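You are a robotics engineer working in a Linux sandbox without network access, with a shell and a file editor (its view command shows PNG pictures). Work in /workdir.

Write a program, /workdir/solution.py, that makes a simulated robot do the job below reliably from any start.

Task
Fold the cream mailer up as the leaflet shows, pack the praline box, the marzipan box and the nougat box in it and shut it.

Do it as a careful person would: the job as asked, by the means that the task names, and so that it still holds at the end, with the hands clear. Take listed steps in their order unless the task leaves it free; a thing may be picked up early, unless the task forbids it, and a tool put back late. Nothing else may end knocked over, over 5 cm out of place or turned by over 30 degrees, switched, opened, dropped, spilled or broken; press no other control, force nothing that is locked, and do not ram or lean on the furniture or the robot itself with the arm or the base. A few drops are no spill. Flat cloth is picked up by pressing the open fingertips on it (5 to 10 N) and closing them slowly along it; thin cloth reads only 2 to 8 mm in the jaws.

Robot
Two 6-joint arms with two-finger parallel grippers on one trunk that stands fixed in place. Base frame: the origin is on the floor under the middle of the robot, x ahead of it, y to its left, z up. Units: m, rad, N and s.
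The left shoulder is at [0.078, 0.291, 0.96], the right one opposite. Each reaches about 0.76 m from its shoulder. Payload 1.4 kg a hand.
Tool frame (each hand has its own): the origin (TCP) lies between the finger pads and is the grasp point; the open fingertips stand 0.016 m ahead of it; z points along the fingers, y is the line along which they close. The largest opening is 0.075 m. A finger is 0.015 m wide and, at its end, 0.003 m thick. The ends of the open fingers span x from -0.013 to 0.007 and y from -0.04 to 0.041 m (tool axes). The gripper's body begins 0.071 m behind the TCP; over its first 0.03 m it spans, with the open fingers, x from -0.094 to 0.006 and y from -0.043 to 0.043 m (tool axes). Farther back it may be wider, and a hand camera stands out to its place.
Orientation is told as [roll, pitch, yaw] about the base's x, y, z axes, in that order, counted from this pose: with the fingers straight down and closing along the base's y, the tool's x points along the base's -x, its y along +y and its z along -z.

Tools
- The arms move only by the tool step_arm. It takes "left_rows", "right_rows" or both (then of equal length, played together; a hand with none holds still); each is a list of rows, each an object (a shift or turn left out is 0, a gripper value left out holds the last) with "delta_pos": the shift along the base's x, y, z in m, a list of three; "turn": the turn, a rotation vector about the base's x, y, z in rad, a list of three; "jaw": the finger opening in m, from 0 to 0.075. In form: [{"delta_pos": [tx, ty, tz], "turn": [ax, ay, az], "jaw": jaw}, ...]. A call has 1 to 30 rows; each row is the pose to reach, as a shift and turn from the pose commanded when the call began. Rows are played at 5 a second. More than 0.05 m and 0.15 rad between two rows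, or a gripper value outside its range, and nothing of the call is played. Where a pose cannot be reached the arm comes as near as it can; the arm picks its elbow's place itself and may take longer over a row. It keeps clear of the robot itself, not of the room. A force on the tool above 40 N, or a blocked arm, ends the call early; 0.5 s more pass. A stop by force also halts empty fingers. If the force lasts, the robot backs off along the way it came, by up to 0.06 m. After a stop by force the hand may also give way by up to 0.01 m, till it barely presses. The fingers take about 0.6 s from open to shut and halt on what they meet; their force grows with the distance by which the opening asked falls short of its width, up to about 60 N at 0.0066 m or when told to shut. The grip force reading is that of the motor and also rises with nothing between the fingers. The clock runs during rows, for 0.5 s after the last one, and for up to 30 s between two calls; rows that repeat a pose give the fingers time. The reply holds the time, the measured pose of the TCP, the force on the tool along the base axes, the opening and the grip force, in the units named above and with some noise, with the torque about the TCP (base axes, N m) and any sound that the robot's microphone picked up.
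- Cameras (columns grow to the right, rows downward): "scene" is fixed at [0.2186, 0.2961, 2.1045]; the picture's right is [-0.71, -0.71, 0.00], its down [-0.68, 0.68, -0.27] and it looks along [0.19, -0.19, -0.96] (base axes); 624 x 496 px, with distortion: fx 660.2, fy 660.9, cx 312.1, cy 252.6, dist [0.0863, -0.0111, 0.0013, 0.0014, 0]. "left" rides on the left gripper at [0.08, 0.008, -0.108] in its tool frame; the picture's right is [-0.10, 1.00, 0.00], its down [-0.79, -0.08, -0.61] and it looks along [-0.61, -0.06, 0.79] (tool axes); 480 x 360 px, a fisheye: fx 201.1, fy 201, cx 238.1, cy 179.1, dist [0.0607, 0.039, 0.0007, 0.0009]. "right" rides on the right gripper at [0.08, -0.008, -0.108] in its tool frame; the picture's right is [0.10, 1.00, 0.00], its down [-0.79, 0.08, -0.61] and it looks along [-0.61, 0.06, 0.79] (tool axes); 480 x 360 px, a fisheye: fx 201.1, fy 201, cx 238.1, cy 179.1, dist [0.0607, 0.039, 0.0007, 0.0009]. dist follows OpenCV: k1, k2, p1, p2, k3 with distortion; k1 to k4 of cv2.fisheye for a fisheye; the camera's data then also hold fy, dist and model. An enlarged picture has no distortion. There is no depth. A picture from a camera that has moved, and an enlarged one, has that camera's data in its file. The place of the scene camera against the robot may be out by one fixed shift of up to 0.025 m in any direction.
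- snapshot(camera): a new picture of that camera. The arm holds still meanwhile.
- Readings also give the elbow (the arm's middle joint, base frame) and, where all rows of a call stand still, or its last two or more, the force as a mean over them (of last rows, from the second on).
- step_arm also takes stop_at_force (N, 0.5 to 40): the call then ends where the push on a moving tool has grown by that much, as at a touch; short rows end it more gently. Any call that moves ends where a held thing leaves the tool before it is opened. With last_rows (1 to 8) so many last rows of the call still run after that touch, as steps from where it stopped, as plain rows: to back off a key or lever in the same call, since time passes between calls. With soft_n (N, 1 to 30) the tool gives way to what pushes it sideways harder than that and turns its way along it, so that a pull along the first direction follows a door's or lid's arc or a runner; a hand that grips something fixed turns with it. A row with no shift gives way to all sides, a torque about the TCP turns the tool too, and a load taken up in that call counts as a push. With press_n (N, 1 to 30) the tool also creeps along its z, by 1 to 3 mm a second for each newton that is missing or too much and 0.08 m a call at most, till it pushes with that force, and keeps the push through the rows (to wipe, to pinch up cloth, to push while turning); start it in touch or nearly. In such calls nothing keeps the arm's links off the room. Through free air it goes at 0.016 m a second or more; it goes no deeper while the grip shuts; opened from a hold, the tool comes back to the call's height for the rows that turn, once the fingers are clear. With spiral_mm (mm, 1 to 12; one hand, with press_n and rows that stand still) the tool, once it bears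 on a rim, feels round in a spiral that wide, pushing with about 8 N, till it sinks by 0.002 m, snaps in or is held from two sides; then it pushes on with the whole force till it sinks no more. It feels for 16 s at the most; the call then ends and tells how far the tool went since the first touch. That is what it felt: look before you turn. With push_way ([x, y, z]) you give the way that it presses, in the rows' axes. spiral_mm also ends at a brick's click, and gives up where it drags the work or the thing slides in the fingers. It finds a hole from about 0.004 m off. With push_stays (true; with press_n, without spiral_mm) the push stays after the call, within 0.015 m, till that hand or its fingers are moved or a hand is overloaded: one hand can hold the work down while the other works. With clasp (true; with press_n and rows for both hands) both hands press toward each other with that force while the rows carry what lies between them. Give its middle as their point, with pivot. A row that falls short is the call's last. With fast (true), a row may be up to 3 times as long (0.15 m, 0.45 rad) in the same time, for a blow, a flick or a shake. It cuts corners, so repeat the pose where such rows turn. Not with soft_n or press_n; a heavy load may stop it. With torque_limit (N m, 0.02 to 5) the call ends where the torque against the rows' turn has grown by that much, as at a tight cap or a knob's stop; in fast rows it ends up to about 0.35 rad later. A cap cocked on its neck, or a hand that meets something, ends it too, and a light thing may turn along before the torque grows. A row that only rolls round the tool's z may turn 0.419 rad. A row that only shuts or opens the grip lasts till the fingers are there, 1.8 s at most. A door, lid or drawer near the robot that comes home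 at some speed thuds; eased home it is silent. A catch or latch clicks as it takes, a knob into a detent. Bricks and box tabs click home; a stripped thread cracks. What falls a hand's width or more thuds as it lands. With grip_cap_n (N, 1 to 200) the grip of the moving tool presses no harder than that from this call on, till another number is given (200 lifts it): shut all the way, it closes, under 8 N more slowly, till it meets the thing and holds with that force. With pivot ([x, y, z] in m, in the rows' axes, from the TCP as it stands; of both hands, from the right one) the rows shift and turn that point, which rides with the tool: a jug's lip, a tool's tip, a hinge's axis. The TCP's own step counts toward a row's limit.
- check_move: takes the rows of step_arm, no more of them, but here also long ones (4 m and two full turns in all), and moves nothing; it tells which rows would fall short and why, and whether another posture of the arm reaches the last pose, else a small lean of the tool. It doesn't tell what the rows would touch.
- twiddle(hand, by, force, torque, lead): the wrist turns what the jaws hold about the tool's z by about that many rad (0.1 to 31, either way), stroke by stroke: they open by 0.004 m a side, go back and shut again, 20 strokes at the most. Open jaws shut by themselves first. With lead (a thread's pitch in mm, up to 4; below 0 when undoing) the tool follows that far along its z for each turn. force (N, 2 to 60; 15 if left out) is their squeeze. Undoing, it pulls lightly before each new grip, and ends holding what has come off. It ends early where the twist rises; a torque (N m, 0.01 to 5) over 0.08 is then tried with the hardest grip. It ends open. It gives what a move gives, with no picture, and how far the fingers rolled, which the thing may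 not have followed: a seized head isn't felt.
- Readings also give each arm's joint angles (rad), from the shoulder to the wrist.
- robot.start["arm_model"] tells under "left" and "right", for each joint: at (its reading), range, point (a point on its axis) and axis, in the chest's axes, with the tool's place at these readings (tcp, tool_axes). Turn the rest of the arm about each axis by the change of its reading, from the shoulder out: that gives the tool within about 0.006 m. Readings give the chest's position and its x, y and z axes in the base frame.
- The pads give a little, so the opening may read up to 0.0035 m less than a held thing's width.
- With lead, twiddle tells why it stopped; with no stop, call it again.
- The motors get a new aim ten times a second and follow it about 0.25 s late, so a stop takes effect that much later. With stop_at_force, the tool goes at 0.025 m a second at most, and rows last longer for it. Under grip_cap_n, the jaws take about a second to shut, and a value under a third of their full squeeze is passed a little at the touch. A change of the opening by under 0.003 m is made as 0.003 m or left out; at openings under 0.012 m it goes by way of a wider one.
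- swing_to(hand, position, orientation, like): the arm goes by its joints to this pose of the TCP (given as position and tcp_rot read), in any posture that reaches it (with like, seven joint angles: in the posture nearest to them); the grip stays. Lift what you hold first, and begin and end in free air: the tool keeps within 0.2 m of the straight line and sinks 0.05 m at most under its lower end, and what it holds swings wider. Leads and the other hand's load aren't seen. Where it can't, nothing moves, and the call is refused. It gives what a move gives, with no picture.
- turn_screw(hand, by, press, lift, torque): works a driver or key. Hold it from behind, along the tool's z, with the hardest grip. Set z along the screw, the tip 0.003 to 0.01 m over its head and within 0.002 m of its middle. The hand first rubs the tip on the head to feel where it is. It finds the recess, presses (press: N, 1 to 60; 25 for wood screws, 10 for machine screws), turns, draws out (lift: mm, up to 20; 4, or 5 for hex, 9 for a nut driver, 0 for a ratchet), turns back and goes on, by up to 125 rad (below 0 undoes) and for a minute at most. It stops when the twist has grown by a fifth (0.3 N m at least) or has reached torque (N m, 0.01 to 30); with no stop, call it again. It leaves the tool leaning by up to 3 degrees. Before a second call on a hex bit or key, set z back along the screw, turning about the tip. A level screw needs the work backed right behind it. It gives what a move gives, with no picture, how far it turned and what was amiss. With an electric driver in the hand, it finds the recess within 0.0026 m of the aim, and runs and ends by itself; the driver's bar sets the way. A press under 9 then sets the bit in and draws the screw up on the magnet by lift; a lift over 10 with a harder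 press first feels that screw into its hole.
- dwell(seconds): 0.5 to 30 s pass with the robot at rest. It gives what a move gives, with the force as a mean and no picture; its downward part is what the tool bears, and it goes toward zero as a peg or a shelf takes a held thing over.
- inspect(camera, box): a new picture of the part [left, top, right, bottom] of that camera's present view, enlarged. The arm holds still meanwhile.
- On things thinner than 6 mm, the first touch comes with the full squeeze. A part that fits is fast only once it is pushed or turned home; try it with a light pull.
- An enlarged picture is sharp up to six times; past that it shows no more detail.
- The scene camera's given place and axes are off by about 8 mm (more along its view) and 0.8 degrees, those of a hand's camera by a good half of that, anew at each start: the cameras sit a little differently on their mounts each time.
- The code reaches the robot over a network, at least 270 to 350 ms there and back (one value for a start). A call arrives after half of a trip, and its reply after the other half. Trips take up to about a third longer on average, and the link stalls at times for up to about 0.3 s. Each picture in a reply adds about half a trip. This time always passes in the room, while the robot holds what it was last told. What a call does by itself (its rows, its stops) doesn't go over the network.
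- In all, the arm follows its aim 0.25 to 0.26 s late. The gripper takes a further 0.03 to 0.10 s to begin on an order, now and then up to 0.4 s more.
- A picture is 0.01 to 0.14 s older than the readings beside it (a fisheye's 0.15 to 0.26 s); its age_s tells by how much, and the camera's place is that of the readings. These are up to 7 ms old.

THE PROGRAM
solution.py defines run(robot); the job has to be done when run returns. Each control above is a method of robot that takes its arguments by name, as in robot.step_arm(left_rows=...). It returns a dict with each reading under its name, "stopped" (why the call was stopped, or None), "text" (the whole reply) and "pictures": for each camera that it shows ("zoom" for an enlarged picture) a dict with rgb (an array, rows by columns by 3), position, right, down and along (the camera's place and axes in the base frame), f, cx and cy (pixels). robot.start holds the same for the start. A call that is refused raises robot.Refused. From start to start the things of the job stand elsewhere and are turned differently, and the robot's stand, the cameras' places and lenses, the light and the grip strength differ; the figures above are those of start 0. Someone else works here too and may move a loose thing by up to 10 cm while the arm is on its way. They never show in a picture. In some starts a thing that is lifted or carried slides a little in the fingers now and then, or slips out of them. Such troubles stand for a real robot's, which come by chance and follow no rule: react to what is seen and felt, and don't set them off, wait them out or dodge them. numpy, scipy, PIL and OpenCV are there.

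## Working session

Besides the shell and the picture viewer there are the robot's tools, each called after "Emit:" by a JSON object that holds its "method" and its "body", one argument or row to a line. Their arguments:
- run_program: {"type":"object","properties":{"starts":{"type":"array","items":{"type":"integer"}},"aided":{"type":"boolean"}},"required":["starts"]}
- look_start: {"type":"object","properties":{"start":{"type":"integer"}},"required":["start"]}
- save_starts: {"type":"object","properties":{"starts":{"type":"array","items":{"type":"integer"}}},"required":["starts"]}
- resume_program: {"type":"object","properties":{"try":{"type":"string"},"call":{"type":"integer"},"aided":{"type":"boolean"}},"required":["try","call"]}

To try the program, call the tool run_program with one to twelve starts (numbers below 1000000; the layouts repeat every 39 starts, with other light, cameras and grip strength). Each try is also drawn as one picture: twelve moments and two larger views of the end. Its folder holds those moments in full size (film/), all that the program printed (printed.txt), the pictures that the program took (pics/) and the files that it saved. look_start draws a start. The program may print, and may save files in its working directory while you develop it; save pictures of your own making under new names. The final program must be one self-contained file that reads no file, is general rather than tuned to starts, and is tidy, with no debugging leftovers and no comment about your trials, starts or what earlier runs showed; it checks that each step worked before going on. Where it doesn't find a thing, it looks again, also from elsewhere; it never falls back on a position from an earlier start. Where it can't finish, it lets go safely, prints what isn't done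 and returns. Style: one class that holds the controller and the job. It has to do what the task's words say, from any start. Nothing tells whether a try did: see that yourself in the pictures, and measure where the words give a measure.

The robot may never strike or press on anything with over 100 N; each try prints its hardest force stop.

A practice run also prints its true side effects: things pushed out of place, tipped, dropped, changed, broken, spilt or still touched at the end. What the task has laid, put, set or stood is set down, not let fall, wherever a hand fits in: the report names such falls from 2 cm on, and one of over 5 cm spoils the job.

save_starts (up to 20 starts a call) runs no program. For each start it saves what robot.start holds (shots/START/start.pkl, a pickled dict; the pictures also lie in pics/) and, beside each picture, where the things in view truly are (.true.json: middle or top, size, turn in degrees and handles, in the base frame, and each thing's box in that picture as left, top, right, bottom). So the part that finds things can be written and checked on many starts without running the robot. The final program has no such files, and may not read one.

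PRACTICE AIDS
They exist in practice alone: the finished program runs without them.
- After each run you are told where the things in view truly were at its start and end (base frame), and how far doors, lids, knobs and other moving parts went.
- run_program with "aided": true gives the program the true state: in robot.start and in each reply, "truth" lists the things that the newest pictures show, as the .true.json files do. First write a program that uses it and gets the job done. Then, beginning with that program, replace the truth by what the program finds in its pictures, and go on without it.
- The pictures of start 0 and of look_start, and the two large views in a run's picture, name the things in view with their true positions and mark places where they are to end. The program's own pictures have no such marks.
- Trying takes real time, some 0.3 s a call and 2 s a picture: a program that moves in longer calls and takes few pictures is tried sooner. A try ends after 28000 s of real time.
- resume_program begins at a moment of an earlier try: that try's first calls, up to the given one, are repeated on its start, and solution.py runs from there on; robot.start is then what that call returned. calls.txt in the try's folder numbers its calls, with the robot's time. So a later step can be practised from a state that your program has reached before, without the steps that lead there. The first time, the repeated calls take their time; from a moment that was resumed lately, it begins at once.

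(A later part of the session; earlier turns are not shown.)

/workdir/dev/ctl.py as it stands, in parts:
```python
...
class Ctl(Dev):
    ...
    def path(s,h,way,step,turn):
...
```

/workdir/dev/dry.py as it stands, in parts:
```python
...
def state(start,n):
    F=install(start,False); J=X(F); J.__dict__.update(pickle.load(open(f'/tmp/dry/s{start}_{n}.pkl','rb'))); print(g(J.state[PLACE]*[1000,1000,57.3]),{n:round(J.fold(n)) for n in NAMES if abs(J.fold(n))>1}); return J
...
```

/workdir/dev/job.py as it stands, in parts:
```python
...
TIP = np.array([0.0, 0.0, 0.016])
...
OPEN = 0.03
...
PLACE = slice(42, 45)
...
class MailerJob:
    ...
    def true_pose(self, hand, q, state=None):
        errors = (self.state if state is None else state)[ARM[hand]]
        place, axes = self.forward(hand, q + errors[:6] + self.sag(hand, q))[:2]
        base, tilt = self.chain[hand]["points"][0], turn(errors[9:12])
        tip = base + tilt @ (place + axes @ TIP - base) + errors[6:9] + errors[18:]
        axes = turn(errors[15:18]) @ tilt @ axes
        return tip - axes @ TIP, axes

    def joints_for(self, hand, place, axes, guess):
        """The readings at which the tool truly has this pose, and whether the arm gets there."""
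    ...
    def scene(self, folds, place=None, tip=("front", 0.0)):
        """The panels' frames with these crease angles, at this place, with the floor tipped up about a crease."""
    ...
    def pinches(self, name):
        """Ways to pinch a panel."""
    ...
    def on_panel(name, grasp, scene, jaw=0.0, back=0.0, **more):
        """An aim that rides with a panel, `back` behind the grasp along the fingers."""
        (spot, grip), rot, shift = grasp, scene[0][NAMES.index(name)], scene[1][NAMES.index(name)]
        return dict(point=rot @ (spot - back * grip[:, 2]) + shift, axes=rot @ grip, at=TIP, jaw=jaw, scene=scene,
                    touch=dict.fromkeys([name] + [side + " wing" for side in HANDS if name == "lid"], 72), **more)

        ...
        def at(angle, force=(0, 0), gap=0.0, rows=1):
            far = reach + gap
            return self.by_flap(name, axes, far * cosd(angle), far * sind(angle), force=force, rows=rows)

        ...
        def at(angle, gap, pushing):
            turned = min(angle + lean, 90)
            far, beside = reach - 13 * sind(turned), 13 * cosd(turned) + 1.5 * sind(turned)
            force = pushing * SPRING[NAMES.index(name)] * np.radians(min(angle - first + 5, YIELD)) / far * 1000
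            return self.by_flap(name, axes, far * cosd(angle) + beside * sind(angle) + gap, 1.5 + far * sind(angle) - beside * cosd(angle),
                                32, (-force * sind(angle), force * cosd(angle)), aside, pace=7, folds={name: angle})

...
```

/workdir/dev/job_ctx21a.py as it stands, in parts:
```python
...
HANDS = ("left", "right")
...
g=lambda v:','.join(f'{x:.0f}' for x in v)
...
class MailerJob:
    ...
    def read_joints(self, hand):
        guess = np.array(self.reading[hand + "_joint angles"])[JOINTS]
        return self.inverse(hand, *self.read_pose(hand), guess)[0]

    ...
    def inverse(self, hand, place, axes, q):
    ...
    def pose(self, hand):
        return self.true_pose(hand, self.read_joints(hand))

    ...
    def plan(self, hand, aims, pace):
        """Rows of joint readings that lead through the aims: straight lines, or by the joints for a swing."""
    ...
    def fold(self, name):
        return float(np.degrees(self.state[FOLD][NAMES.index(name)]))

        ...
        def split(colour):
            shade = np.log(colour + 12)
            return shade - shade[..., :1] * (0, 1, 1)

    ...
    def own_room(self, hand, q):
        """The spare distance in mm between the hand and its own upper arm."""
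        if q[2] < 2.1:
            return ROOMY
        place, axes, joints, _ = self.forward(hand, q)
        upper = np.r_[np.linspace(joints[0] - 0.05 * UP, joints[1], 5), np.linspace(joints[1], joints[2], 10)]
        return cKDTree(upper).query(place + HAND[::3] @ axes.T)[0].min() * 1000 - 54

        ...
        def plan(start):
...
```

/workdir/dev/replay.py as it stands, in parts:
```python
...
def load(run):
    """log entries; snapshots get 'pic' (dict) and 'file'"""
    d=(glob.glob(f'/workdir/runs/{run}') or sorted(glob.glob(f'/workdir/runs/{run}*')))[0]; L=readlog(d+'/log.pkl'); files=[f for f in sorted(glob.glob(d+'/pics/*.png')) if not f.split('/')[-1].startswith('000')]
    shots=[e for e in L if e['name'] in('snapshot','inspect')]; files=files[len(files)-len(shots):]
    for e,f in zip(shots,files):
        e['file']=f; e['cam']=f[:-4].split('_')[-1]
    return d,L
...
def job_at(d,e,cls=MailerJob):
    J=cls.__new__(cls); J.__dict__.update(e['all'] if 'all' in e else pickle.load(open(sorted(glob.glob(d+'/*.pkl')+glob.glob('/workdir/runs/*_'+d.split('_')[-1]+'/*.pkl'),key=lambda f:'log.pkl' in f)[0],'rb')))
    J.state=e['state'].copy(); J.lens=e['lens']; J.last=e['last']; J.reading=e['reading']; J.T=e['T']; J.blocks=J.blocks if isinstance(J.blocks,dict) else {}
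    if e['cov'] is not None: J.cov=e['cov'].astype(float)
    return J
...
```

```bash
cd /workdir && sed -n '/    def support(self/,/    def edge_system/p;/    def loosen/,/    def top_view/p;/    def apart/,/    def spot_treats/p;/    def set_folds/,/    def basis/p;/    def resync/,/    def plan(/p' dev/job.py
```

```text
    def resync(self, hand):
        self.last[hand] = dict(q=self.read_joints(hand), jaw=self.reading[hand + "_width"], at=TIP, load=np.zeros(6),
                               way=np.zeros(6), strain=STRAIN)
        self.jaw[hand], self.trim[hand] = self.last[hand]["jaw"], np.zeros(6)

    def anchor(self, hand):
        """Command the pose that is read, so that it is known what the next rows count from."""
        reading, pose = self.reading, self.read_pose(hand)
        with suppress(self.robot.Refused):
            self.reading = self.robot.swing_to(hand=hand, position=reading[hand + "_position"], orientation=reading[hand + "_tcp_rot"],
                                               like=reading[hand + "_joint angles"])
        self.sent[hand], self.jaw[hand] = pose, -1.0

    def plan(self, hand, aims, pace):
    def set_folds(self, folds):
        for name, angle in folds.items():
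            self.state[FOLD][NAMES.index(name)] = np.radians(angle)

    def basis(self):
    def support(self, views, state, moves=np.zeros((1, 2))):
        """How much the pictures speak for each panel in this state, with the mailer shifted by each of these moves."""
        total = 0
        for view in views:
            pick, points, _, normal, breadth = self.edges_in_sight(view, state, 2)
            ways = np.round(np.arctan2(normal[:, 1], normal[:, 0]) * 9 / np.pi).astype(int) % 18
            pixels = project(view, points + np.c_[moves, 0 * moves[:, 0]][:, None])
            total += self.pixel_values(view["maps"], pixels, ways) * np.minimum(breadth / 0.25, 1) @ np.eye(len(NAMES))[EDGE_PANEL[pick]]
        return total

    def search(self, views):
        """Find the place and the loose creases' angles roughly, within what is allowed for them."""
        spread, mean, state = np.sqrt(np.diag(self.cov)), self.state, self.state.copy()

        def around(k, step):
            return mean[k] + step * np.arange(-int(3 * spread[k] / step), int(3 * spread[k] / step) + 1)

        for size, step, angle in ((3, 0.005, 0.06), (2, 0.003, 0.035)):
            for view in views:
                view["maps"] = self.edge_maps(view, size)
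            spots, best = np.array(list(product(around(PLACE.start, step), around(PLACE.start + 1, step)))), -np.inf
            yaws = around(PLACE.stop - 1, angle)
            if size == 2:
                spots, yaws = spots[np.abs(spots - state[PLACE][:2]).max(1) < 0.012], yaws[np.abs(yaws - state[PLACE][2]) < 0.12]
            trial = state.copy()
            for trial[PLACE.stop - 1] in yaws:
                doubt = (((np.c_[spots, np.full(len(spots), trial[PLACE][2])] - mean[PLACE]) / spread[PLACE]) ** 2).sum(1)
                scores = self.support(views, trial, spots - trial[PLACE][:2]).sum(1) - doubt
                if scores.max() > best:
                    best, state[PLACE] = scores.max(), (*spots[scores.argmax()], trial[PLACE][2])
            for k in FOLD.start + np.flatnonzero(spread[FOLD] > 0.03):
                angles, scores = np.unique(np.clip(around(k, angle), min(LEAST[k - FOLD.start], mean[k]), max(MOST_ANGLE, mean[k]))), []
                trust = 9 * (NAMES[k - FOLD.start] in FLAPS and "back" in self.latched)
                for state[k] in angles:
                    off = (state[k] - mean[k]) ** 2
                    scores.append(self.support(views, state).sum() - 0.7 * off / spread[k] ** 2 - min(90 * off, trust))
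                state[k] = angles[np.argmax(scores)]
        return state

    def sweep(self, views):
        """Try all angles for the lid's free creases, and for others whose panels are hardly seen where they should be."""
        free, boxed = self.free(), "back" in self.latched
        near = ["front", "lid", "tuck"] + [view["hand"] + part for view in views for part in EARS + (" outer", " wing")]
        for k in [NAMES.index(name) for name in near if free[NAMES.index(name)]]:
            now, state, scores = self.support(views, self.state)[0], self.state.copy(), []
            angles = np.arange(LEAST[k], MOST_ANGLE, 0.055 if boxed else 0.085)
            if now[k] < 5 and now[CARRIES[k]].sum() < 12 or NAMES[k] in ("front", "lid") or boxed and NAMES[k] in FLAPS:
                for state[FOLD.start + k] in angles:
                    scores.append(self.support(views, state).sum())
                if max(scores) > now.sum() + (7 if boxed else 12):
                    print('   sweep',NAMES[k],round(now[k],1),round(self.fold(NAMES[k])),'->',round(np.degrees(angles[np.argmax(scores)])),round(max(scores)-now.sum(),1))
                    self.state[FOLD.start + k] = angles[np.argmax(scores)]
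                    self.loosen(0, 0, 5 * CARRIES[k] * free)
                    self.track(views)

    def edge_system(self, view, state, match):
    def loosen(self, shift, yaw, folds=np.zeros(len(NAMES))):
        """Allow for what may have moved since the last picture, in mm and degrees."""
        self.cov += np.diag(np.r_[np.zeros(PLACE.start), shift / 1000, shift / 1000, np.radians(np.r_[yaw, folds])] ** 2)

    def track(self, views, reaches=(4, 3, 2, 2), start=None):
        """Refine the whole estimate on these pictures; gives the share of the expected edges that fit."""
        mean, cov = self.state.copy(), self.cov.copy()
        for view in views:
            block = np.arange(len(mean))[ARM[view["hand"]]]
            mean[block[15:]] = cov[block[15:]] = cov[:, block[15:]] = 0
            cov[block, block] += (ARM_SPREAD * np.where(np.arange(21) < 15, 0.02, 1)) ** 2
        state, prior = (mean if start is None else start).copy(), np.linalg.inv(cov)
        for reach in reaches:
            for view in views:
                view["place"], view["axes"] = self.camera_pose(view, state)
                view["twists"] = self.camera_twists(view, state)
            matches, scale = [self.match_edges(view, state, reach) for view in views], max(reach / 4, 0.6)
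            for _ in range(3):
                info, pull, misses = prior.copy(), prior @ (state - mean), []
                for view, match in zip(views, matches):
                    view["place"], view["axes"] = self.camera_pose(view, state)
                    miss, jac = self.edge_system(view, state, match)
                    weight = 1 / (1 + (miss / scale) ** 2) ** 2 / (2.5 * scale) ** 2
                    info += jac.T * weight @ jac
                    pull += jac.T @ (weight * miss)
                    misses.append(miss)
                state -= np.linalg.solve(info, pull)
        self.state, self.cov = state, np.linalg.inv(info)
        return (np.abs(np.concatenate(misses)) < 1).sum() / max(60, sum(match[3] for match in matches))

    def top_view(self, view, height, pitch):
    def apart(first, second):
        """How far two places of the mailer put its parts from each other."""
        return np.linalg.norm(np.r_[first[:2] - second[:2], 0.12 * wrapped(first[2] - second[2])])

    def locate(self, views, thorough=False, least=0.3):
        """Find the mailer's place and creases in these pictures, whether or not the last step came off. Gives the fit."""
        expected, found = (self.state.copy(), self.cov.copy()), []
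        free = self.free()
        change = (self.state[FOLD] - self.seen) * free
        doubt = np.maximum(np.abs(change) / 2.5, np.radians(np.where(free, 5, 2.5)) * (np.abs(self.state[FOLD]) > 0.1))
        doubt = np.sqrt(np.maximum(doubt ** 2 - np.diag(self.cov)[FOLD], 0)) * [name not in self.latched for name in NAMES]
        chained = np.abs(change[PARENTS]).max() > 0.45
        for shift, yaw, share in ((6, 3, 1.0), (36, 10, 0.8)):
            for undone in (0, 0.5, 1) if chained else (0,):
                self.state, self.cov = expected[0].copy(), expected[1].copy()
                self.state[FOLD] -= undone * change
                self.loosen(shift, yaw, np.degrees(doubt))
                fit = self.track(views, start=self.search(views))
                found.append((share * self.support(views, self.state).sum() - 8 * (undone > 0), fit, self.state, self.cov))
            _, fit, self.state, self.cov = max(found, key=lambda result: result[0])
            if fit > 0.55:
                break
        if fit < least:
            self.state, self.cov = expected
            return fit
        if thorough:
            self.sweep(views)
        for top, inner in [(side + " top", side + " inner") for side in HANDS if side + " top" not in self.latched]:
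            curl = self.fold(top) + self.fold(inner)
            self.set_folds({top: 0.4 * curl, inner: 0.6 * curl})
        self.seen = self.state[FOLD].copy()
        self.rests.update({name: self.fold(name) for name, led in zip(NAMES, self.led()) if not led})
        rots, shifts = self.scene({})
        for hand, (name, _) in self.held.items():
            (place, axes), k = self.true_pose(hand, self.last[hand]["q"]), NAMES.index(name)
            self.held[hand] = name, ((place + axes @ TIP - shifts[k]) @ rots[k], rots[k].T @ axes)
        return fit

    def led(self):
        """Which creases lie between the floor and a pinched panel."""
        return CARRIES[:, [NAMES.index(name) for name, _ in self.held.values()]].any(1)

    def free(self):
        return np.array([name not in self.latched for name in NAMES]) & ~self.led()

    def glance(self, hand):
        """Check on the mailer from where the hand is."""
        expected = self.state[PLACE].copy()
        if self.locate([self.snap(hand)]) < 0.2 or self.apart(expected, self.state[PLACE]) > 0.025:
            raise Setback("the mailer is not where it was")

    def look(self):
        """Stand off with the free hands and see how the mailer is, from elsewhere if need be."""
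        free = sorted(set(HANDS) - set(self.held), key=lambda hand: self.pose(hand)[0][2])
        for first, least in enumerate((0.5, 0.45, 0.4)):
            for hand in free:
                self.park(hand, first)
            if self.locate([self.snap(hand) for hand in free], True, least) >= least:
                return
            self.loosen(20, 8, [10 * (name not in self.latched and abs(self.fold(name)) > 6) for name in NAMES])
        raise Setback("the mailer cannot be made out")

    def spot_treats(self, view, least=0.48):
```

```bash
cd /workdir && export OMP_NUM_THREADS=1; python3 dev/log.py 070_start6 80 90 lr q 2>&1 | cut -c1-330; sed -n '/    def inverse/,/    def pose/p' dev/job.py
```

```text
80  l=1,-42,56 e=2,1,2 F=-0,-0,1 ft=0,-2,0 w=0 q=68,-4,270,10,168,-119 d=-0,-7,8,-10,6,-8 r=168,40,204 e=1,-1,1 F=1,-0,1 ft=2,-1,-0 w=75 q=64,22,193,39,121,70 d=-4,-8,3,-9,-12,-9  347,189,-107 RLW=47
81  l=1,-42,56 e=2,1,2 F=-0,-0,1 ft=-2,-2,-0 w=0 q=68,-4,270,10,168,-119 d=-0,-7,8,-10,6,-8 r=168,40,204 e=1,-1,1 F=1,-0,1 ft=2,-1,-1 w=75 q=64,22,193,39,121,70 d=-4,-8,3,-9,-12,-9  347,189,-107 RLW=47
82  l=-2,-74,-9 e=-2,-32,-13 F=0,-0,-2 ft=-0,1,-2 w=0 q=67,27,278,-17,163,-118 d=1,6,2,12,-9,10 r=168,40,204 e=1,-0,1 F=1,-0,1 ft=2,-1,0 w=75 q=64,22,193,40,121,70 d=-3,-8,3,-10,-12,-9  347,189,-107 RLW=47
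83  l=-3,-75,-9 e=-2,-32,-13 F=0,-0,-2 ft=-1,-1,-1 w=0 q=67,27,278,-18,163,-118 d=1,6,1,14,-9,11 r=133,176,57 e=0,0,0 F=0,-0,-1 ft=-2,4,-1 w=30 q=36,132,77,92,74,48 d=-4,20,-17,13,-18,-11  347,189,-107 RLW=47
85  l=-3,-73,-9 e=-2,-32,-13 F=0,-0,-1 ft=0,-0,-2 w=0 q=67,27,278,-18,163,-118 d=1,5,1,15,-9,11 r=101,160,29 e=-1,1,-0 F=-1,-0,-2 ft=0,-1,-1 w=30 q=44,143,64,91,79,58 d=5,18,-16,3,13,8  347,189,-107 RLW=47
86  l=-3,-73,-9 e=-2,-32,-13 F=0,-0,-1 ft=-0,0,-1 w=0 q=67,27,278,-18,163,-118 d=1,5,1,15,-9,11 r=101,159,29 e=-0,-0,-0 F=-1,-0,-1 ft=-3,4,-2 w=2 q=44,145,59,95,80,58 d=3,1,19,-15,8,7  348,189,-107 RLW=49
87  l=-3,-74,-10 e=-3,-33,-14 F=0,-0,-1 ft=-1,0,-0 w=0 q=67,27,278,-18,163,-118 d=1,5,1,13,-9,10 r=129,10,81 e=14,-51,-25 F=-0,4,-1 ft=1,1,2 w=2 q=72,57,231,-70,93,-17 d=-10,-3,8,-28,91,-48  250,174,-89 tilt58 L=16 RLW=13
88  l=-3,-75,-10 e=-3,-34,-14 F=-0,0,-3 ft=0,0,1 w=0 q=67,27,278,-17,163,-118 d=1,6,1,6,-7,9 r=161,-21,2 e=48,-17,-61 F=-1,-0,-1 ft=-1,1,0 w=2 q=82,71,239,-77,105,-54 d=-2,1,-8,5,-22,-16  269,111,-85 tilt84 L=4 RLW=8 TF=-2
89  l=-3,-75,-10 e=-3,-34,-14 F=-0,0,-3 ft=-0,0,-1 w=0 q=67,27,278,-17,163,-118 d=1,6,1,6,-7,9 r=161,-21,2 e=48,-17,-61 F=-1,-0,-1 ft=-1,0,-1 w=2 q=82,71,239,-77,105,-54 d=-2,1,-8,5,-22,-16  269,111,-85 tilt84 L=4 RLW=8 TF=-2
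    def inverse(self, hand, place, axes, q):
        limits = self.chain[hand]["limits"]
        for _ in range(40):
            here, rot, points, hinges = self.forward(hand, q)
            error = np.concatenate([place - here, 0.2 * cv2.Rodrigues(axes @ rot.T)[0].ravel()])
            if np.abs(error).max() < 1e-5:
                break
            jac = np.concatenate([np.cross(hinges, here - points), 0.2 * hinges], 1).T
            step = jac.T @ np.linalg.solve(jac @ jac.T + 1e-5 * np.eye(6), error)
            q = np.clip(q + step * min(1, 0.4 / np.abs(step).max()), limits[:, 0] - 0.1, limits[:, 1] + 0.1)
        return q, np.linalg.norm(error)

    def sag(self, hand, q):
        """How far the wrist hangs under the hand's weight without its motors telling."""
        place, axes, points, hinges = self.forward(hand, q)
        return UNSEEN_GIVE * (np.cross(hinges, place + axes @ (-0.03, 0, -0.12) - points) @ (-11 * UP))

    def true_pose(self, hand, q, state=None):
        errors = (self.state if state is None else state)[ARM[hand]]
        place, axes = self.forward(hand, q + errors[:6] + self.sag(hand, q))[:2]
        base, tilt = self.chain[hand]["points"][0], turn(errors[9:12])
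        tip = base + tilt @ (place + axes @ TIP - base) + errors[6:9] + errors[18:]
        axes = turn(errors[15:18]) @ tilt @ axes
        return tip - axes @ TIP, axes

    def joints_for(self, hand, place, axes, guess):
        """The readings at which the tool truly has this pose, and whether the arm gets there."""
        errors, limits = self.state[ARM[hand]], self.chain[hand]["limits"]
        base, tilt = self.chain[hand]["points"][0], turn(errors[9:12])
        tip = base + tilt.T @ (place + axes @ TIP - errors[6:9] - errors[18:] - base)
        axes = tilt.T @ turn(-errors[15:18]) @ axes
        q, miss = self.inverse(hand, tip - axes @ TIP, axes, guess + errors[:6])
        q = q - errors[:6] - self.sag(hand, q)
        return q, miss < 1e-3 and (q > limits[:, 0] + 0.02).all() and (q < limits[:, 1] - 0.02).all()

    def pose(self, hand):
```

```bash
cd /workdir && for f in runs/069_start*/out.txt runs/070_start*/out.txt; do grep -A2 "^crease " $f | tr '\n' ' ' | sed -E 's/crease /\ncrease /g' | sed -E 's/ (LBE|RBE)[=]?[-0-9+?]+//g; s/ +/ /g' | grep crease | sed "s|^|$(echo $f | cut -c6-16) |" | cut -c1-260; done
```

```text
069_start0/ crease [420. 200. -92.] 75.0 [-40. -72. 4.] [-37.3 -48.6 79. ] #100 peak 75 344s r=112,-113,158 e=-1,1,-3 r=1 F=4.2,-5.0,3.1 w=2 | 386,199,-95 tilt66 FW=66 BW=94 L=-26 RLW=-4 #107 lr fit95 423,200,-91 e-10,1,1 FW27-2? BW88+0? L-28-1 
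069_start12 crease [420. 200. -92.] 75.0 [-65. -82. 4.] [-37.3 -48.6 79. ] #105 peak 75 358s r=111,-125,162 e=-2,-2,-5 r=1 F=6.9,-5.5,3.8 w=2 | 378,191,-99 tilt59 FW=58 BW=100 L=-24 RLW=-7 #112 lr fit86 414,188,-85 e-4,3,0 FW22-1? BW89+1? L-28-1 
069_start15 crease [420. 240. -92.] 75.0 [-40. -82. 4.] [-37.3 -48.6 79. ] #133 peak 75 441s r=109,-126,165 e=-5,-3,-1 r=0 F=9.3,-5.8,3.5 w=2 | 387,234,-96 tilt64 FW=64 BW=95 L=-25 RLW=-5 #140 lr fit86 425,233,-86 e-13,1,-0 FW25-2? BW90+0? L-29-1 
069_start19 crease [420. 200. -92.] 75.0 [-65. -82. 4.] [-37.3 -48.6 79. ] #102 peak 75 336s r=113,-116,149 e=0,-1,-5 r=1 F=3.6,-5.1,3.1 w=2 | 385,182,-100 tilt55 FW=55 BW=104 L=-25 RLW=-7 #109 lr fit86 418,184,-84 e-8,5,1 FW18-2? BW91+1? L-31-1 RLW4-7 -- 
069_start19 crease [420. 200. -92.] 75.0 [-65. -82. 4.] [-37.3 -48.6 79. ] #124 peak 75 406s r=98,-103,132 e=-0,1,-2 r=1 F=3.9,-5.1,2.4 w=2 | 390,195,-93 tilt71 LOW=2 FW=70 BW=97 L=-32 RLW=-2 #131 lr fit89 425,195,-91 e-8,5,0 FW29-1? BW90+1? L-30-2 
069_start28 crease [420. 200. -92.] 75.0 [-40. -82. 4.] [-37.3 -48.6 79. ] #112 peak 75 357s r=113,-116,156 e=-2,-2,-2 r=1 F=4.5,-4.7,3.6 w=2 | 371,194,-99 tilt62 BW=97 RLW=-7 FW=62 L=-24 #119 lr fit87 407,192,-86 e6,3,0 BW90+0? FW23-2? L-29-0 
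069_start3/ crease [ 420. 240. -102.] 67.5 [-65. -82. 4.] [-20.4 -34. 91.8] #116 peak 68 375s r=116,-112,191 e=-0,1,-10 r=2 F=6.3,-4.2,4.0 w=2 | 372,238,-105 tilt54 BW=92 RLW=-4 L=-18 FW=53 #123 lr fit85 405,239,-99 e-0,4,1 BW80+2? L-20-3 FW21-2? 
069_start33 crease [420. 200. -92.] 75.0 [-40. -82. 4.] [-37.3 -48.6 79. ] #143 peak 75 495s r=112,-115,155 e=-1,-0,-2 r=1 F=2.7,-4.2,2.4 w=2 | 380,195,-96 tilt66 BW=95 FW=66 L=-26 RLW=-4 #150 lr fit89 414,197,-90 e-1,4,0 BW89+0? FW26-1? L-29-1 
069_start37 crease [420. 200. -92.] 75.0 [-40. -82. 4.] [-37.3 -48.6 79. ] #100 peak 75 332s r=116,-113,154 e=-1,1,-3 r=1 F=5.0,-5.5,4.0 w=2 | 364,203,-92 tilt66 FW=66 BW=94 L=-26 RLW=-2 #107 lr fit95 402,208,-88 e10,-7,-1 FW26-2? BW88+0? L-28-1 
069_start5/ crease [420. 200. -92.] 75.0 [-65. -82. 4.] [-37.3 -48.6 79. ] #121 peak 75 402s r=112,-117,154 e=-3,-3,-4 r=1 F=6.2,-5.6,4.4 w=2 | 370,184,-98 tilt57 BW=101 L=-22 FW=56 RLW=-6 #128 lr fit88 404,181,-81 e1,6,1 BW91+0? L-30-0 FW18-1? RLW6-9 -- 
069_start5/ crease [420. 200. -92.] 75.0 [-40. -82. 4.] [-37.3 -48.6 79. ] #148 peak 75 506s r=116,-122,161 e=-3,0,-0 r=0 F=5.0,-4.8,2.2 w=2 | 380,196,-92 tilt69 BW=94 L=-30 FW=69 #155 lr fit92 415,196,-90 e1,7,1 BW87+0? L-29-1 FW26-2? 
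069_start7/ crease [420. 200. -92.] 75.0 [-40. -82. 4.] [-37.3 -48.6 79. ] #116 peak 75 406s r=112,-112,152 e=-1,3,-4 r=1 F=5.1,-6.4,4.1 w=2 | 373,192,-94 tilt64 FW=63 BW=97 L=-26 RLW=-2 #123 lr fit88 408,196,-90 e5,3,0 FW25-1? BW88+1? L-28-1 
069_start9/ crease [395. 200. -92.] 75.0 [-65. -72. 4.] [-37.3 -48.6 79. ] #121 peak 75 384s r=111,-121,165 e=-2,1,-3 r=1 F=6.0,-5.4,3.4 w=2 | 351,193,-95 tilt58 FW=58 BW=101 L=-24 RLW=-4 #128 lr fit88 389,196,-87 e-1,1,-0 FW23-2? BW90+1? L-28-1 
070_start1/ crease [420. 200. -92.] 75.0 [-65. -82. 4.] [-37.3 -48.6 79. ] #102 peak 75 347s r=114,-116,154 e=-0,-2,-6 r=1 F=4.5,-5.5,3.7 w=2 | 385,180,-98 tilt59 FW=58 BW=100 L=-24 RLW=-5 #109 lr fit87 422,183,-83 e-15,7,1 FW17-2? BW91+0? L-31-1 RLW5-7 -- 
070_start1/ crease [420. 200. -92.] 75.0 [-65. -82. 4.] [-37.3 -48.6 79. ] #124 peak 75 420s r=95,-103,134 e=1,-0,-4 r=1 F=3.1,-4.6,2.8 w=2 | 395,194,-96 tilt74 FW=74 LOW=2 BW=92 L=-31 RLW=-4 #131 lr fit91 435,193,-94 e-14,7,1 FW30-1? BW86+0? L-29-1 
070_start11 crease [420. 200. -92.] 75.0 [-65. -82. 4.] [-37.3 -48.6 79. ] #117 peak 75 373s r=114,-116,153 e=-1,-2,-6 r=1 F=6.5,-6.0,4.6 w=2 | 381,191,-98 tilt57 FW=57 BW=100 L=-23 RLW=-6 #124 lr fit90 417,193,-84 e-10,-3,-0 FW21-2? BW90+1? L-29-1 
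070_start14 crease [420. 200. -92.] 75.0 [-40. -82. 4.] [-37.3 -48.6 79. ] #100 peak 75 340s r=112,-117,156 e=-2,-3,-3 r=1 F=3.9,-4.2,2.8 w=2 | 372,197,-99 tilt63 FW=63 BW=96 L=-24 RLW=-8 #107 lr fit89 409,193,-86 e4,1,-0 FW24-1? BW90+1? L-29-1 
070_start16 crease [420. 200. -92.] 75.0 [-65. -72. 4.] [-37.3 -48.6 79. ] #107 peak 75 334s r=112,-126,163 e=-2,-3,-5 r=1 F=5.3,-4.7,2.8 w=2 | 380,191,-97 tilt65 FW=65 BW=95 ROW=2 L=-26 RLW=-5 #114 lr fit89 419,188,-86 e-7,5,1 FW26-1? BW89+0? L-29-1 
070_start24 crease [420. 200. -92.] 75.0 [-65. -72. 4.] [-37.3 -48.6 79. ] #157 peak 75 518s r=109,-125,164 e=-3,-3,-4 r=1 F=6.3,-5.2,3.7 w=2 | 373,184,-96 tilt60 BW=98 FW=60 L=-23 RLW=-5 ROW=2 #164 lr fit86 414,184,-86 e-4,8,1 BW89+1? FW24-1? L-29-1 
070_start28 crease [420. 200. -92.] 75.0 [-40. -82. 4.] [-37.3 -48.6 79. ] #105 peak 75 325s r=111,-116,154 e=-2,-1,-2 r=1 F=2.6,-4.2,1.9 w=2 | 370,192,-95 tilt65 BW=96 RLW=-4 FW=64 L=-25 #112 lr fit89 407,192,-87 e6,4,0 BW89+0? FW26-1? L-29-0 
070_start4/ crease [420. 200. -92.] 75.0 [-65. -82. 4.] [-37.3 -48.6 79. ] #112 peak 75 355s r=112,-116,152 e=-1,-1,-4 r=1 F=5.6,-5.9,4.4 w=2 | 380,184,-99 tilt57 FW=57 BW=101 L=-24 RLW=-7 #119 lr fit86 415,185,-84 e-4,5,0 FW18-2? BW91+0? L-30-1 RLW4-7 -- 
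070_start4/ crease [445. 160. -92.] 75.0 [-15. -82. 4.] [-52. -47.2 71.2] #150 peak 75 475s r=118,-106,173 e=4,22,15 r=6 F=-0.0,-6.8,0.5 w=2 ['the left forearm leant on something, up to 7 N'] | 421,149,-98 tilt61 FW=60 RFE=2 ROW=2 BW=80 L=-3 TF=-4 #158 lr fit8
070_start8/ crease [420. 200. -92.] 75.0 [-65. -82. 4.] [-37.3 -48.6 79. ] #98 peak 75 326s r=113,-117,153 e=-3,-2,-4 r=1 F=4.5,-4.6,3.3 w=2 | 377,184,-98 tilt61 FW=60 BW=98 L=-24 RLW=-6 #105 lr fit87 407,181,-81 e-3,5,1 FW18-1? BW89+0? L-30-1 RLW7-9 -- 
070_start8/ crease [420. 200. -92.] 75.0 [-65. -82. 4.] [ 0. -50. 86.6] #143 peak 75 465s r=117,-89,171 e=5,27,18 r=8 F=-0.3,-7.3,0.1 w=2 ['the left forearm leant on something, up to 8 N'] | 393,183,-103 tilt54 FW=53 BW=69 L=14 #150 lr fit88 410,182,-84 e-3,6,
```

```bash
cd /workdir && export OMP_NUM_THREADS=1; cat dev/at.py; cat > /tmp/c1.py <<'EOF'
import sys; sys.path.insert(0,'/workdir/dev')
from at import *
J=at('070_start2',105)
print(J.state[PLACE], J.last['right']['q'])
for gr in J.pinches('right wing'):
    if np.abs(gr[0]*1000-(114.5,159,0)).max()<0.2:
        for back in (0.045,0.022,0):
            aim=J.on_panel('right wing',gr,J.scene({}),OPEN,back)
            for guess in (J.last['right']['q'],J.chain['right']['rest']):
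                q,ok=J.joints_for('right',aim['point']-aim['axes']@TIP,aim['axes'],guess)
                p,R=J.true_pose('right',np.clip(q,*(J.chain['right']['limits']+(0.02,-0.02)).T))
                print(back,ok,np.round(q,2),round(np.linalg.norm(p+R@TIP-aim['point'])*1000,1))
print(J.chain['right']['limits'].T)
EOF
python3 /tmp/c1.py; python3 dev/log.py 070_start2 102 107 r q | cut -c1-250; sed -n '/    def learn_arm/,/    def read_pose/p' dev/job.py
```

```text
import sys; sys.path.insert(0,'/workdir/dev')
from exp import *
def at(run,call):
    e=[e for e in readlog((glob.glob(f'/workdir/runs/{run}') or sorted(glob.glob(f'/workdir/runs/{run}*')))[0]+'/log.pkl') if e['call']==call][0]
    J=X.__new__(X); J.fill(None); J.__dict__.update(e['all'])
    if e['name']=='step_arm': J.reading=e['reply']
    return J
[ 0.3  0.2 -1.9] [0.4 1.4 0.7 0.8 0.7 0.7]
0.045 True [0.4 1.4 0.7 0.8 0.7 0.7] 0.0
0.045 True [0.4 1.4 0.7 0.8 0.7 0.7] 0.0
0.022 True [0.5 1.4 0.7 0.8 0.7 0.7] 0.0
0.022 True [0.5 1.4 0.7 0.8 0.7 0.7] 0.0
0 True [0.5 1.5 0.6 0.8 0.7 0.8] 0.0
0 True [0.5 1.5 0.6 0.8 0.7 0.8] 0.0
0.045 False [0.5 0.9 1.7 0.2 0.7 2.2] 81.1
0.045 False [0.5 0.9 1.7 0.2 0.7 2.2] 81.0
0.022 False [0.5 0.9 1.7 0.1 0.7 2.2] 83.4
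0.022 False [0.5 0.9 1.7 0.1 0.7 2.2] 83.3
0 False [0.6 1.  1.7 0.1 0.8 2.2] 85.5
0 False [0.6 1.  1.7 0.1 0.8 2.2] 85.3
[[-2.6 -1.5  0.2 -1.5  0.  -2.1]
 [ 3.   2.1  3.1  1.5  3.1  2.1]]
102  r=168,46,204 e=0,0,1 F=2,-0,2 ft=3,-1,-0 w=75 q=73,32,181,37,123,84 d=-3,-14,7,-8,-11,-10  344,242,-107 RLW=47
103  r=168,46,204 e=0,0,1 F=2,-0,2 ft=2,-1,-0 w=75 q=73,32,181,37,123,84 d=-3,-14,6,-8,-10,-10  345,240,-107 RLW=47
104  r=133,176,57 e=-0,0,1 F=0,-0,-1 ft=-1,2,-1 w=30 q=45,137,67,85,72,67 d=-5,12,1,-3,-14,-5  345,240,-107 RLW=47
106  r=132,174,55 e=-0,0,1 F=0,-0,-1 ft=-1,1,-1 w=30 q=45,137,67,85,72,67 d=-4,12,1,-2,-14,-5  345,240,-107 RLW=47
107  r=132,174,55 e=-0,0,1 F=0,-0,-1 ft=-1,1,-2 w=30 q=44,137,67,85,72,67 d=-4,12,0,-2,-14,-4  345,240,-107 RLW=47
    def learn_arm(self, hand):
        start = self.robot.start
        model, picture = start["arm_model"][hand], start["pictures"][hand]
        chest = np.array(start["chest position"])
        self.chain[hand] = dict(
            at=np.array(model["at"])[JOINTS], limits=np.array(model["range"])[JOINTS],
            points=np.array(model["point"])[JOINTS] + chest, axes=unit(np.array(model["axis"])[JOINTS]),
            tcp=np.array(model["tcp"]) + chest, tool=turn(turn_of(np.array(model["tool_axes"]).T)),
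            rest=np.array([0.6 if hand == "left" else -0.6, 0.5, 1.2, 0.8, 1.57, 0.0]))
        self.chain[hand]["limits"][2, 0] = STRAIGHT_ELBOW
        place, axes = self.read_pose(hand)
        camera = np.c_[picture["right"], picture["down"], picture["along"]]
        self.mount[hand] = self.lens[hand] = (axes.T @ (picture["position"] - place), turn(turn_of(axes.T @ camera)))

    def read_pose(self, hand):
```

```bash
cd /workdir && export OMP_NUM_THREADS=1; cat > /tmp/c1.py <<'EOF'
import sys; sys.path.insert(0,'/workdir/dev')
from at import *
np.set_printoptions(precision=3)
for call in (105,106):
  J=at('070_start2',call)
  print(J.state[PLACE], J.fold('right wing'), J.last['right']['q'])
  for gr in J.pinches('right wing'):
    if np.abs(gr[0]*1000-(114.5,159,0)).max()<0.2:
        aims=[J.on_panel('right wing',gr,J.scene({}),OPEN,back) for back in (0.045,0)]
        try: print(len(J.plan('right',aims,12)))
        except Setback as e: print(e)
        for aim in aims:
            q,ok=J.joints_for('right',aim['point']-aim['axes']@TIP,aim['axes'],J.last['right']['q']); print(ok,q)
EOF
python3 /tmp/c1.py; sed -n 104,110p runs/070_start2/calls.txt
```

```text
[ 0.34   0.243 -1.861] 44.14477463408186 [0.444 1.374 0.681 0.841 0.717 0.678]
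8
True [0.444 1.374 0.68  0.841 0.717 0.678]
True [0.506 1.479 0.586 0.761 0.733 0.77 ]
the right hand cannot reach [0.473 0.052 0.787]
False [0.487 0.899 1.733 0.214 0.727 2.157]
False [0.556 1.009 1.699 0.064 0.749 2.157]
[ 0.341  0.241 -1.862] 48.762980983092476 [0.444 1.374 0.681 0.841 0.717 0.678]
the right hand cannot reach [0.471 0.071 0.776]
True [0.456 1.506 0.349 1.092 0.773 0.678]
False [0.514 1.556 0.37  0.958 0.786 0.761]
the right hand cannot reach [0.475 0.056 0.792]
False [ 0.538  0.957  1.357  0.548  0.793 -2.164]
False [ 0.603  1.049  1.32   0.432  0.812 -2.164]
104 322.4 s step_arm
105 322.7 s snapshot
106 325.0 s step_arm
107 327.2 s step_arm
108 329.9 s step_arm
109 332.5 s step_arm
110 334.3 s step_arm
```

```bash
cd /workdir && export OMP_NUM_THREADS=1; cat > /tmp/c2.py <<'EOF'
import sys,re; sys.path.insert(0,'/workdir/dev')
from replay import *
for run in sorted(glob.glob('/workdir/runs/069_start*')+glob.glob('/workdir/runs/070_start*')):
    run=run.split('/')[-1]
    d,L=load(run)
    for e in L:
        if e['name']=='step_arm' and 'out of reach' in e['reply'].get('text',''):
            J=job_at(d,e,X); J.reading=dict(J.reading,**e['reply'])
            t=[l for l in e['reply']['text'].split('\n') if 'out of reach' in l]; print(run,e['call'],t[0][:330])
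            for h in HANDS:
                p,R=J.pose(h); q=J.read_joints(h); qs,m=J.inverse(h,*e['sent'][h],q)
                print('   ',h,g((p+R@TIP)*1000),'q',g(q*100),'sent',g(e['sent'][h][0]*1000),g(qs*100),'own',round(J.own_room(h,q)),round(J.own_room(h,qs)),'load',g(e['last'][h]['load'][:3]))
EOF
python3 /tmp/c2.py
```

```text
070_start11 194 left hand out of reach, approached as far as the arm can: row 2 (row 2: the arm would meet the other arm; short by 0.008 m and 0.017 rad)
    left 332,129,760 q 81,33,253,-22,183,-92 sent 367,120,779 74,41,240,-16,181,-95 own 149 180 load 0,0,0
    right 329,85,963 q 78,29,167,48,127,100 sent 335,92,995 78,28,166,48,128,101 own 12 12 load 0,0,0
070_start24 61 left hand out of reach, approached as far as the arm can: row 7 (row 7: the arm would meet the other arm; short by 0.015 m and 0.035 rad)
    left 409,278,725 q 7,76,180,53,154,-2 sent 364,232,729 21,69,200,43,154,-2 own 12 12 load 0,0,-8
    right 402,192,918 q 81,89,91,71,129,94 sent 408,179,942 80,87,92,72,128,95 own 12 12 load 0,0,0
070_start6 171 left hand out of reach, approached as far as the arm can: row 12 (row 12: the arm would meet the robot's body; short by 0.009 m and 0.035 rad)
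    left 248,206,718 q 86,25,278,-17,176,-82 sent 225,192,743 86,25,280,-12,172,-80 own 74 65 load 0,0,-12
    right 298,35,923 q 71,16,202,35,125,76 sent 308,22,935 71,14,203,34,124,77 own 12 12 load 0,0,0
070_start6 174 left hand out of reach, approached as far as the arm can: row 1 (row 1: the arm would meet the robot's body; short by 0.007 m and 0.0 rad)
    left 247,207,723 q 87,21,279,-13,177,-82 sent 230,185,796 92,-5,276,16,178,-77 own 71 54 load 0,0,0
    right 298,35,923 q 71,16,202,35,125,76 sent 308,22,935 71,14,203,34,124,77 own 12 12 load 0,0,0
070_start6 176 left hand out of reach, approached as far as the arm can: row 3 (row 3: the arm would meet the robot's body; short by 0.01 m and 0.0 rad)
    left 244,208,745 q 87,7,277,3,177,-82 sent 229,187,858 91,-30,262,55,178,-77 own 65 47 load 0,0,0
    right 298,35,923 q 71,16,202,35,125,76 sent 308,22,935 71,14,203,34,124,77 own 12 12 load 0,0,0
070_start6 178 left hand out of reach, approached as far as the arm can: row 1 (row 1: the arm would meet the robot's body; short by 0.014 m and 0.017 rad)
    left 244,208,745 q 87,7,277,3,177,-82 sent 232,240,890 67,-57,264,76,171,-102 own 65 37 load 0,0,0
    right 298,35,923 q 71,16,202,35,125,76 sent 308,22,935 71,14,203,34,124,77 own 12 12 load 0,0,0
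```

```bash
cd /workdir && sed -n '/    def __init__(self, robot)/,/    def learn_arm/p;/    def get_to/,/    def survey/p' dev/job.py; grep -n "self.press(\|self.landing\|find_hold" dev/job.py; for s in 11; do sed -n '/^== #173/,/^== #249/p' runs/070_start$s/out.txt | cut -c1-220; done
```

```text
    def __init__(self, robot):
        self.robot = robot
        self.reading = robot.start
        self.state = np.zeros(FOLD.stop)
        self.cov = np.diag(np.r_[ARM_SPREAD, ARM_SPREAD, 1.0, 1.0, 1.0, np.full(len(NAMES), 1e-4)] ** 2)
        self.chain, self.mount, self.lens = {}, {}, {}
        self.sent, self.last, self.jaw, self.trim = {}, {}, {}, {}
        self.blocks = {"platform": PLATFORM}
        self.rests = dict.fromkeys(NAMES, 0.0)
        self.held, self.carried, self.cargo = {}, None, None
        self.table_edge = 0.31
        self.wood = {}
        self.latched, self.laid, self.packed, self.clicks = set(), set(), set(), 0
        self.tries, self.stumbles, self.stood, self.felt, self.daring = Counter(), 0, 0.0, 0.0, 0.0
        self.seen = np.zeros(len(NAMES))
        self.lag = {hand: np.array([FRICTION_LAG, FRICTION_LAG]) for hand in HANDS}
        for hand in HANDS:
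            self.learn_arm(hand)
            self.resync(hand)

    # ---- the arms ----

    def learn_arm(self, hand):
    def get_to(self, hand, aim):
        """Go to the aim if there is one; gives whether the hand has come there."""
        try:
            if aim:
                self.go_to(hand, aim)
        except Setback:
            return False
        return bool(aim)

    def vantage(self, hand, target, far, ahead, aside, spin=0):
        """An aim from which the open hand looks at the target from so far off, back and outward by about these angles, or None."""
        across, scene = unit(np.cross(target - self.chain[hand]["points"][0], UP)), self.scene({})
        for lean, squint in sorted(product((0, 8, -8, 16, -16, 24, -24, 32, 40), (0, 12, 24, 34)), key=lambda way: np.hypot(way[0], way[1] / 2)):
            line, axes = (turn(across * np.radians(lean)) @ turn(np.radians([SIGN[hand] * angle, -ahead, 0]))
                          @ turn(UP * np.radians(SIGN[hand] * spin)) @ DOWNWARD for angle in (aside, max(aside - squint, 0)))
            aim = dict(point=target - far * line[:, 2], axes=axes, at=TIP, jaw=0.075, scene=scene)
            if aim["point"][2] > TABLE + 0.08 and sum(self.rehearse(hand, [aim], self.obstacle(OTHER[hand]))[0]) > 8:
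                return aim
        return None

    def park(self, hand, first=0):
        """Stand off to the hand's own side, with the camera on the mailer."""
        rots, shifts = self.scene({})
        middle = ((rots[EDGE_PANEL] @ EDGE_POINT[..., None])[..., 0] + shifts[EDGE_PANEL]).mean(0)
        for way in (PARKS * 2)[first:]:
            if self.get_to(hand, self.vantage(hand, middle, *way)):
                return
        raise Setback(f"the {hand} hand finds no place to look from")

    # ---- keeping track of things ----

    def survey(self):
1415:    def find_hold(self, hand, bodies, scenes, spots, force):
1439:        self.move({hand: self.landing(aim)}, 15)
1666:        self.move({hand: self.landing(dict(way[0], load=np.r_[-force * UP, 0, 0, 0])) for hand, way in ways.items()}, 15)
1750:        hold = self.find_hold("left", first + second, [self.scene({name: 0}), self.scene({name: WING_UP})], [(-50, 181), (-35, 181), (-65, 181)], 18)
1759:        self.press("left", hold)
1792:        return grasp, path[:count], self.find_hold("left", bodies, scenes[:count:3] + [scenes[count - 1]], FLOOR_SPOTS, 12)
1808:        self.press("left", hold)
1832:        return aims, angles[len(aims) - 1], self.find_hold("left", bodies, [aim["scene"] for aim in aims[::3] + aims[4:]], spots, 16)
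1856:        self.press("left", hold)
1878:                hold = self.find_hold("right", bodies, [aims[0]["scene"], aims[-1]["scene"]], list(product((52, 64), (-12, -22, -4))), 20)
1894:        self.press("right", hold)
== #173 571s turning the right back ear in
swing right back ear 77 91,16,39 78,18,60 78,18,60 78,18,60 78,18,60 78,-18,60 64,-19,75 46,-39,80 25,-40,88 25,-40,88
#176 r fit31 409,154,-90 e-50,80,24 RFE82-1 FW86+2 RBE-40+2 BW82+3 LBE-40+1? L-30+4?
Setback in turning the right back ear in: the mailer is not where it was.
#188 rl fit85 413,156,-92 e-11,-3,0 RFE82-2 FW61-3 RBE-40+1 BW82-0 LBE-40+0? L-30-0
== #188 614s holding the front wall for the right side
#191 l fit78 413,156,-92 e-8,-3,0 RFE82-3 FW61+1 RBE-40-0 BW82-1 LBE-40+0? L-30+1
Setback in holding the front wall for the right side: the left hand fell short.
#204 lr fit85 415,155,-92 e-9,-3,0 RFE82-3 FW61-3? RBE-40+1 BW82-0? LBE-40+1? L-30+0
== #204 675s holding the front wall for the right side
#207 l fit77 415,155,-92 e-7,-4,0 RFE82-4 FW61+2 RBE-40-0 BW82-1 LBE-40+1? L-30+1
#216 lr fit85 447,153,-90 e-9,-4,-0 RFE82-3 FW61-4? RBE-40+1 BW82+0? LBE-40+1 L-30-0
side [395. 150. -90.] [ -51.3 -103.9    0. ] [0.7 0.7 0. ]
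#218 l fit67 447,153,-90 e-8,-5,-0 RFE82-3 FW61+0 RBE-40+1? BW82-1 LBE-40+1 L-30+1
#225 r fit85 407,156,-90 e-11,-2,0 RFE82-3 FW87+0 RBE-40+1? BW82-0 LBE-40+1 L-30+0
== #225 752s turning the right back ear in
swing right back ear 77 91,16,39 78,18,60 78,18,60 78,18,60 78,18,60 78,-18,60 64,-19,75 46,-39,80 25,-40,88 25,-40,88
#228 r fit53 407,156,-90 e-13,1,1 RFE82-3? FW87-0 RBE-40+1 BW82+7 LBE-40+1 L-30-8?
#246 peak 156,77 798s r=48,43,53 e=-2,1,3 r=0 F=1.5,-0.6,2.4 w=0   | 407,156,-90 RFE=82 FW=86 RBE=165 BW=80 LBE=-40? L=-30 RLW=4
#249 r fit87 407,157,-90 e-12,-3,0 RFE82-3 FW86+0 RBE94-3 BW81-0 LBE-40+1 L-30+0
== #249 806s rolling the right side up
```

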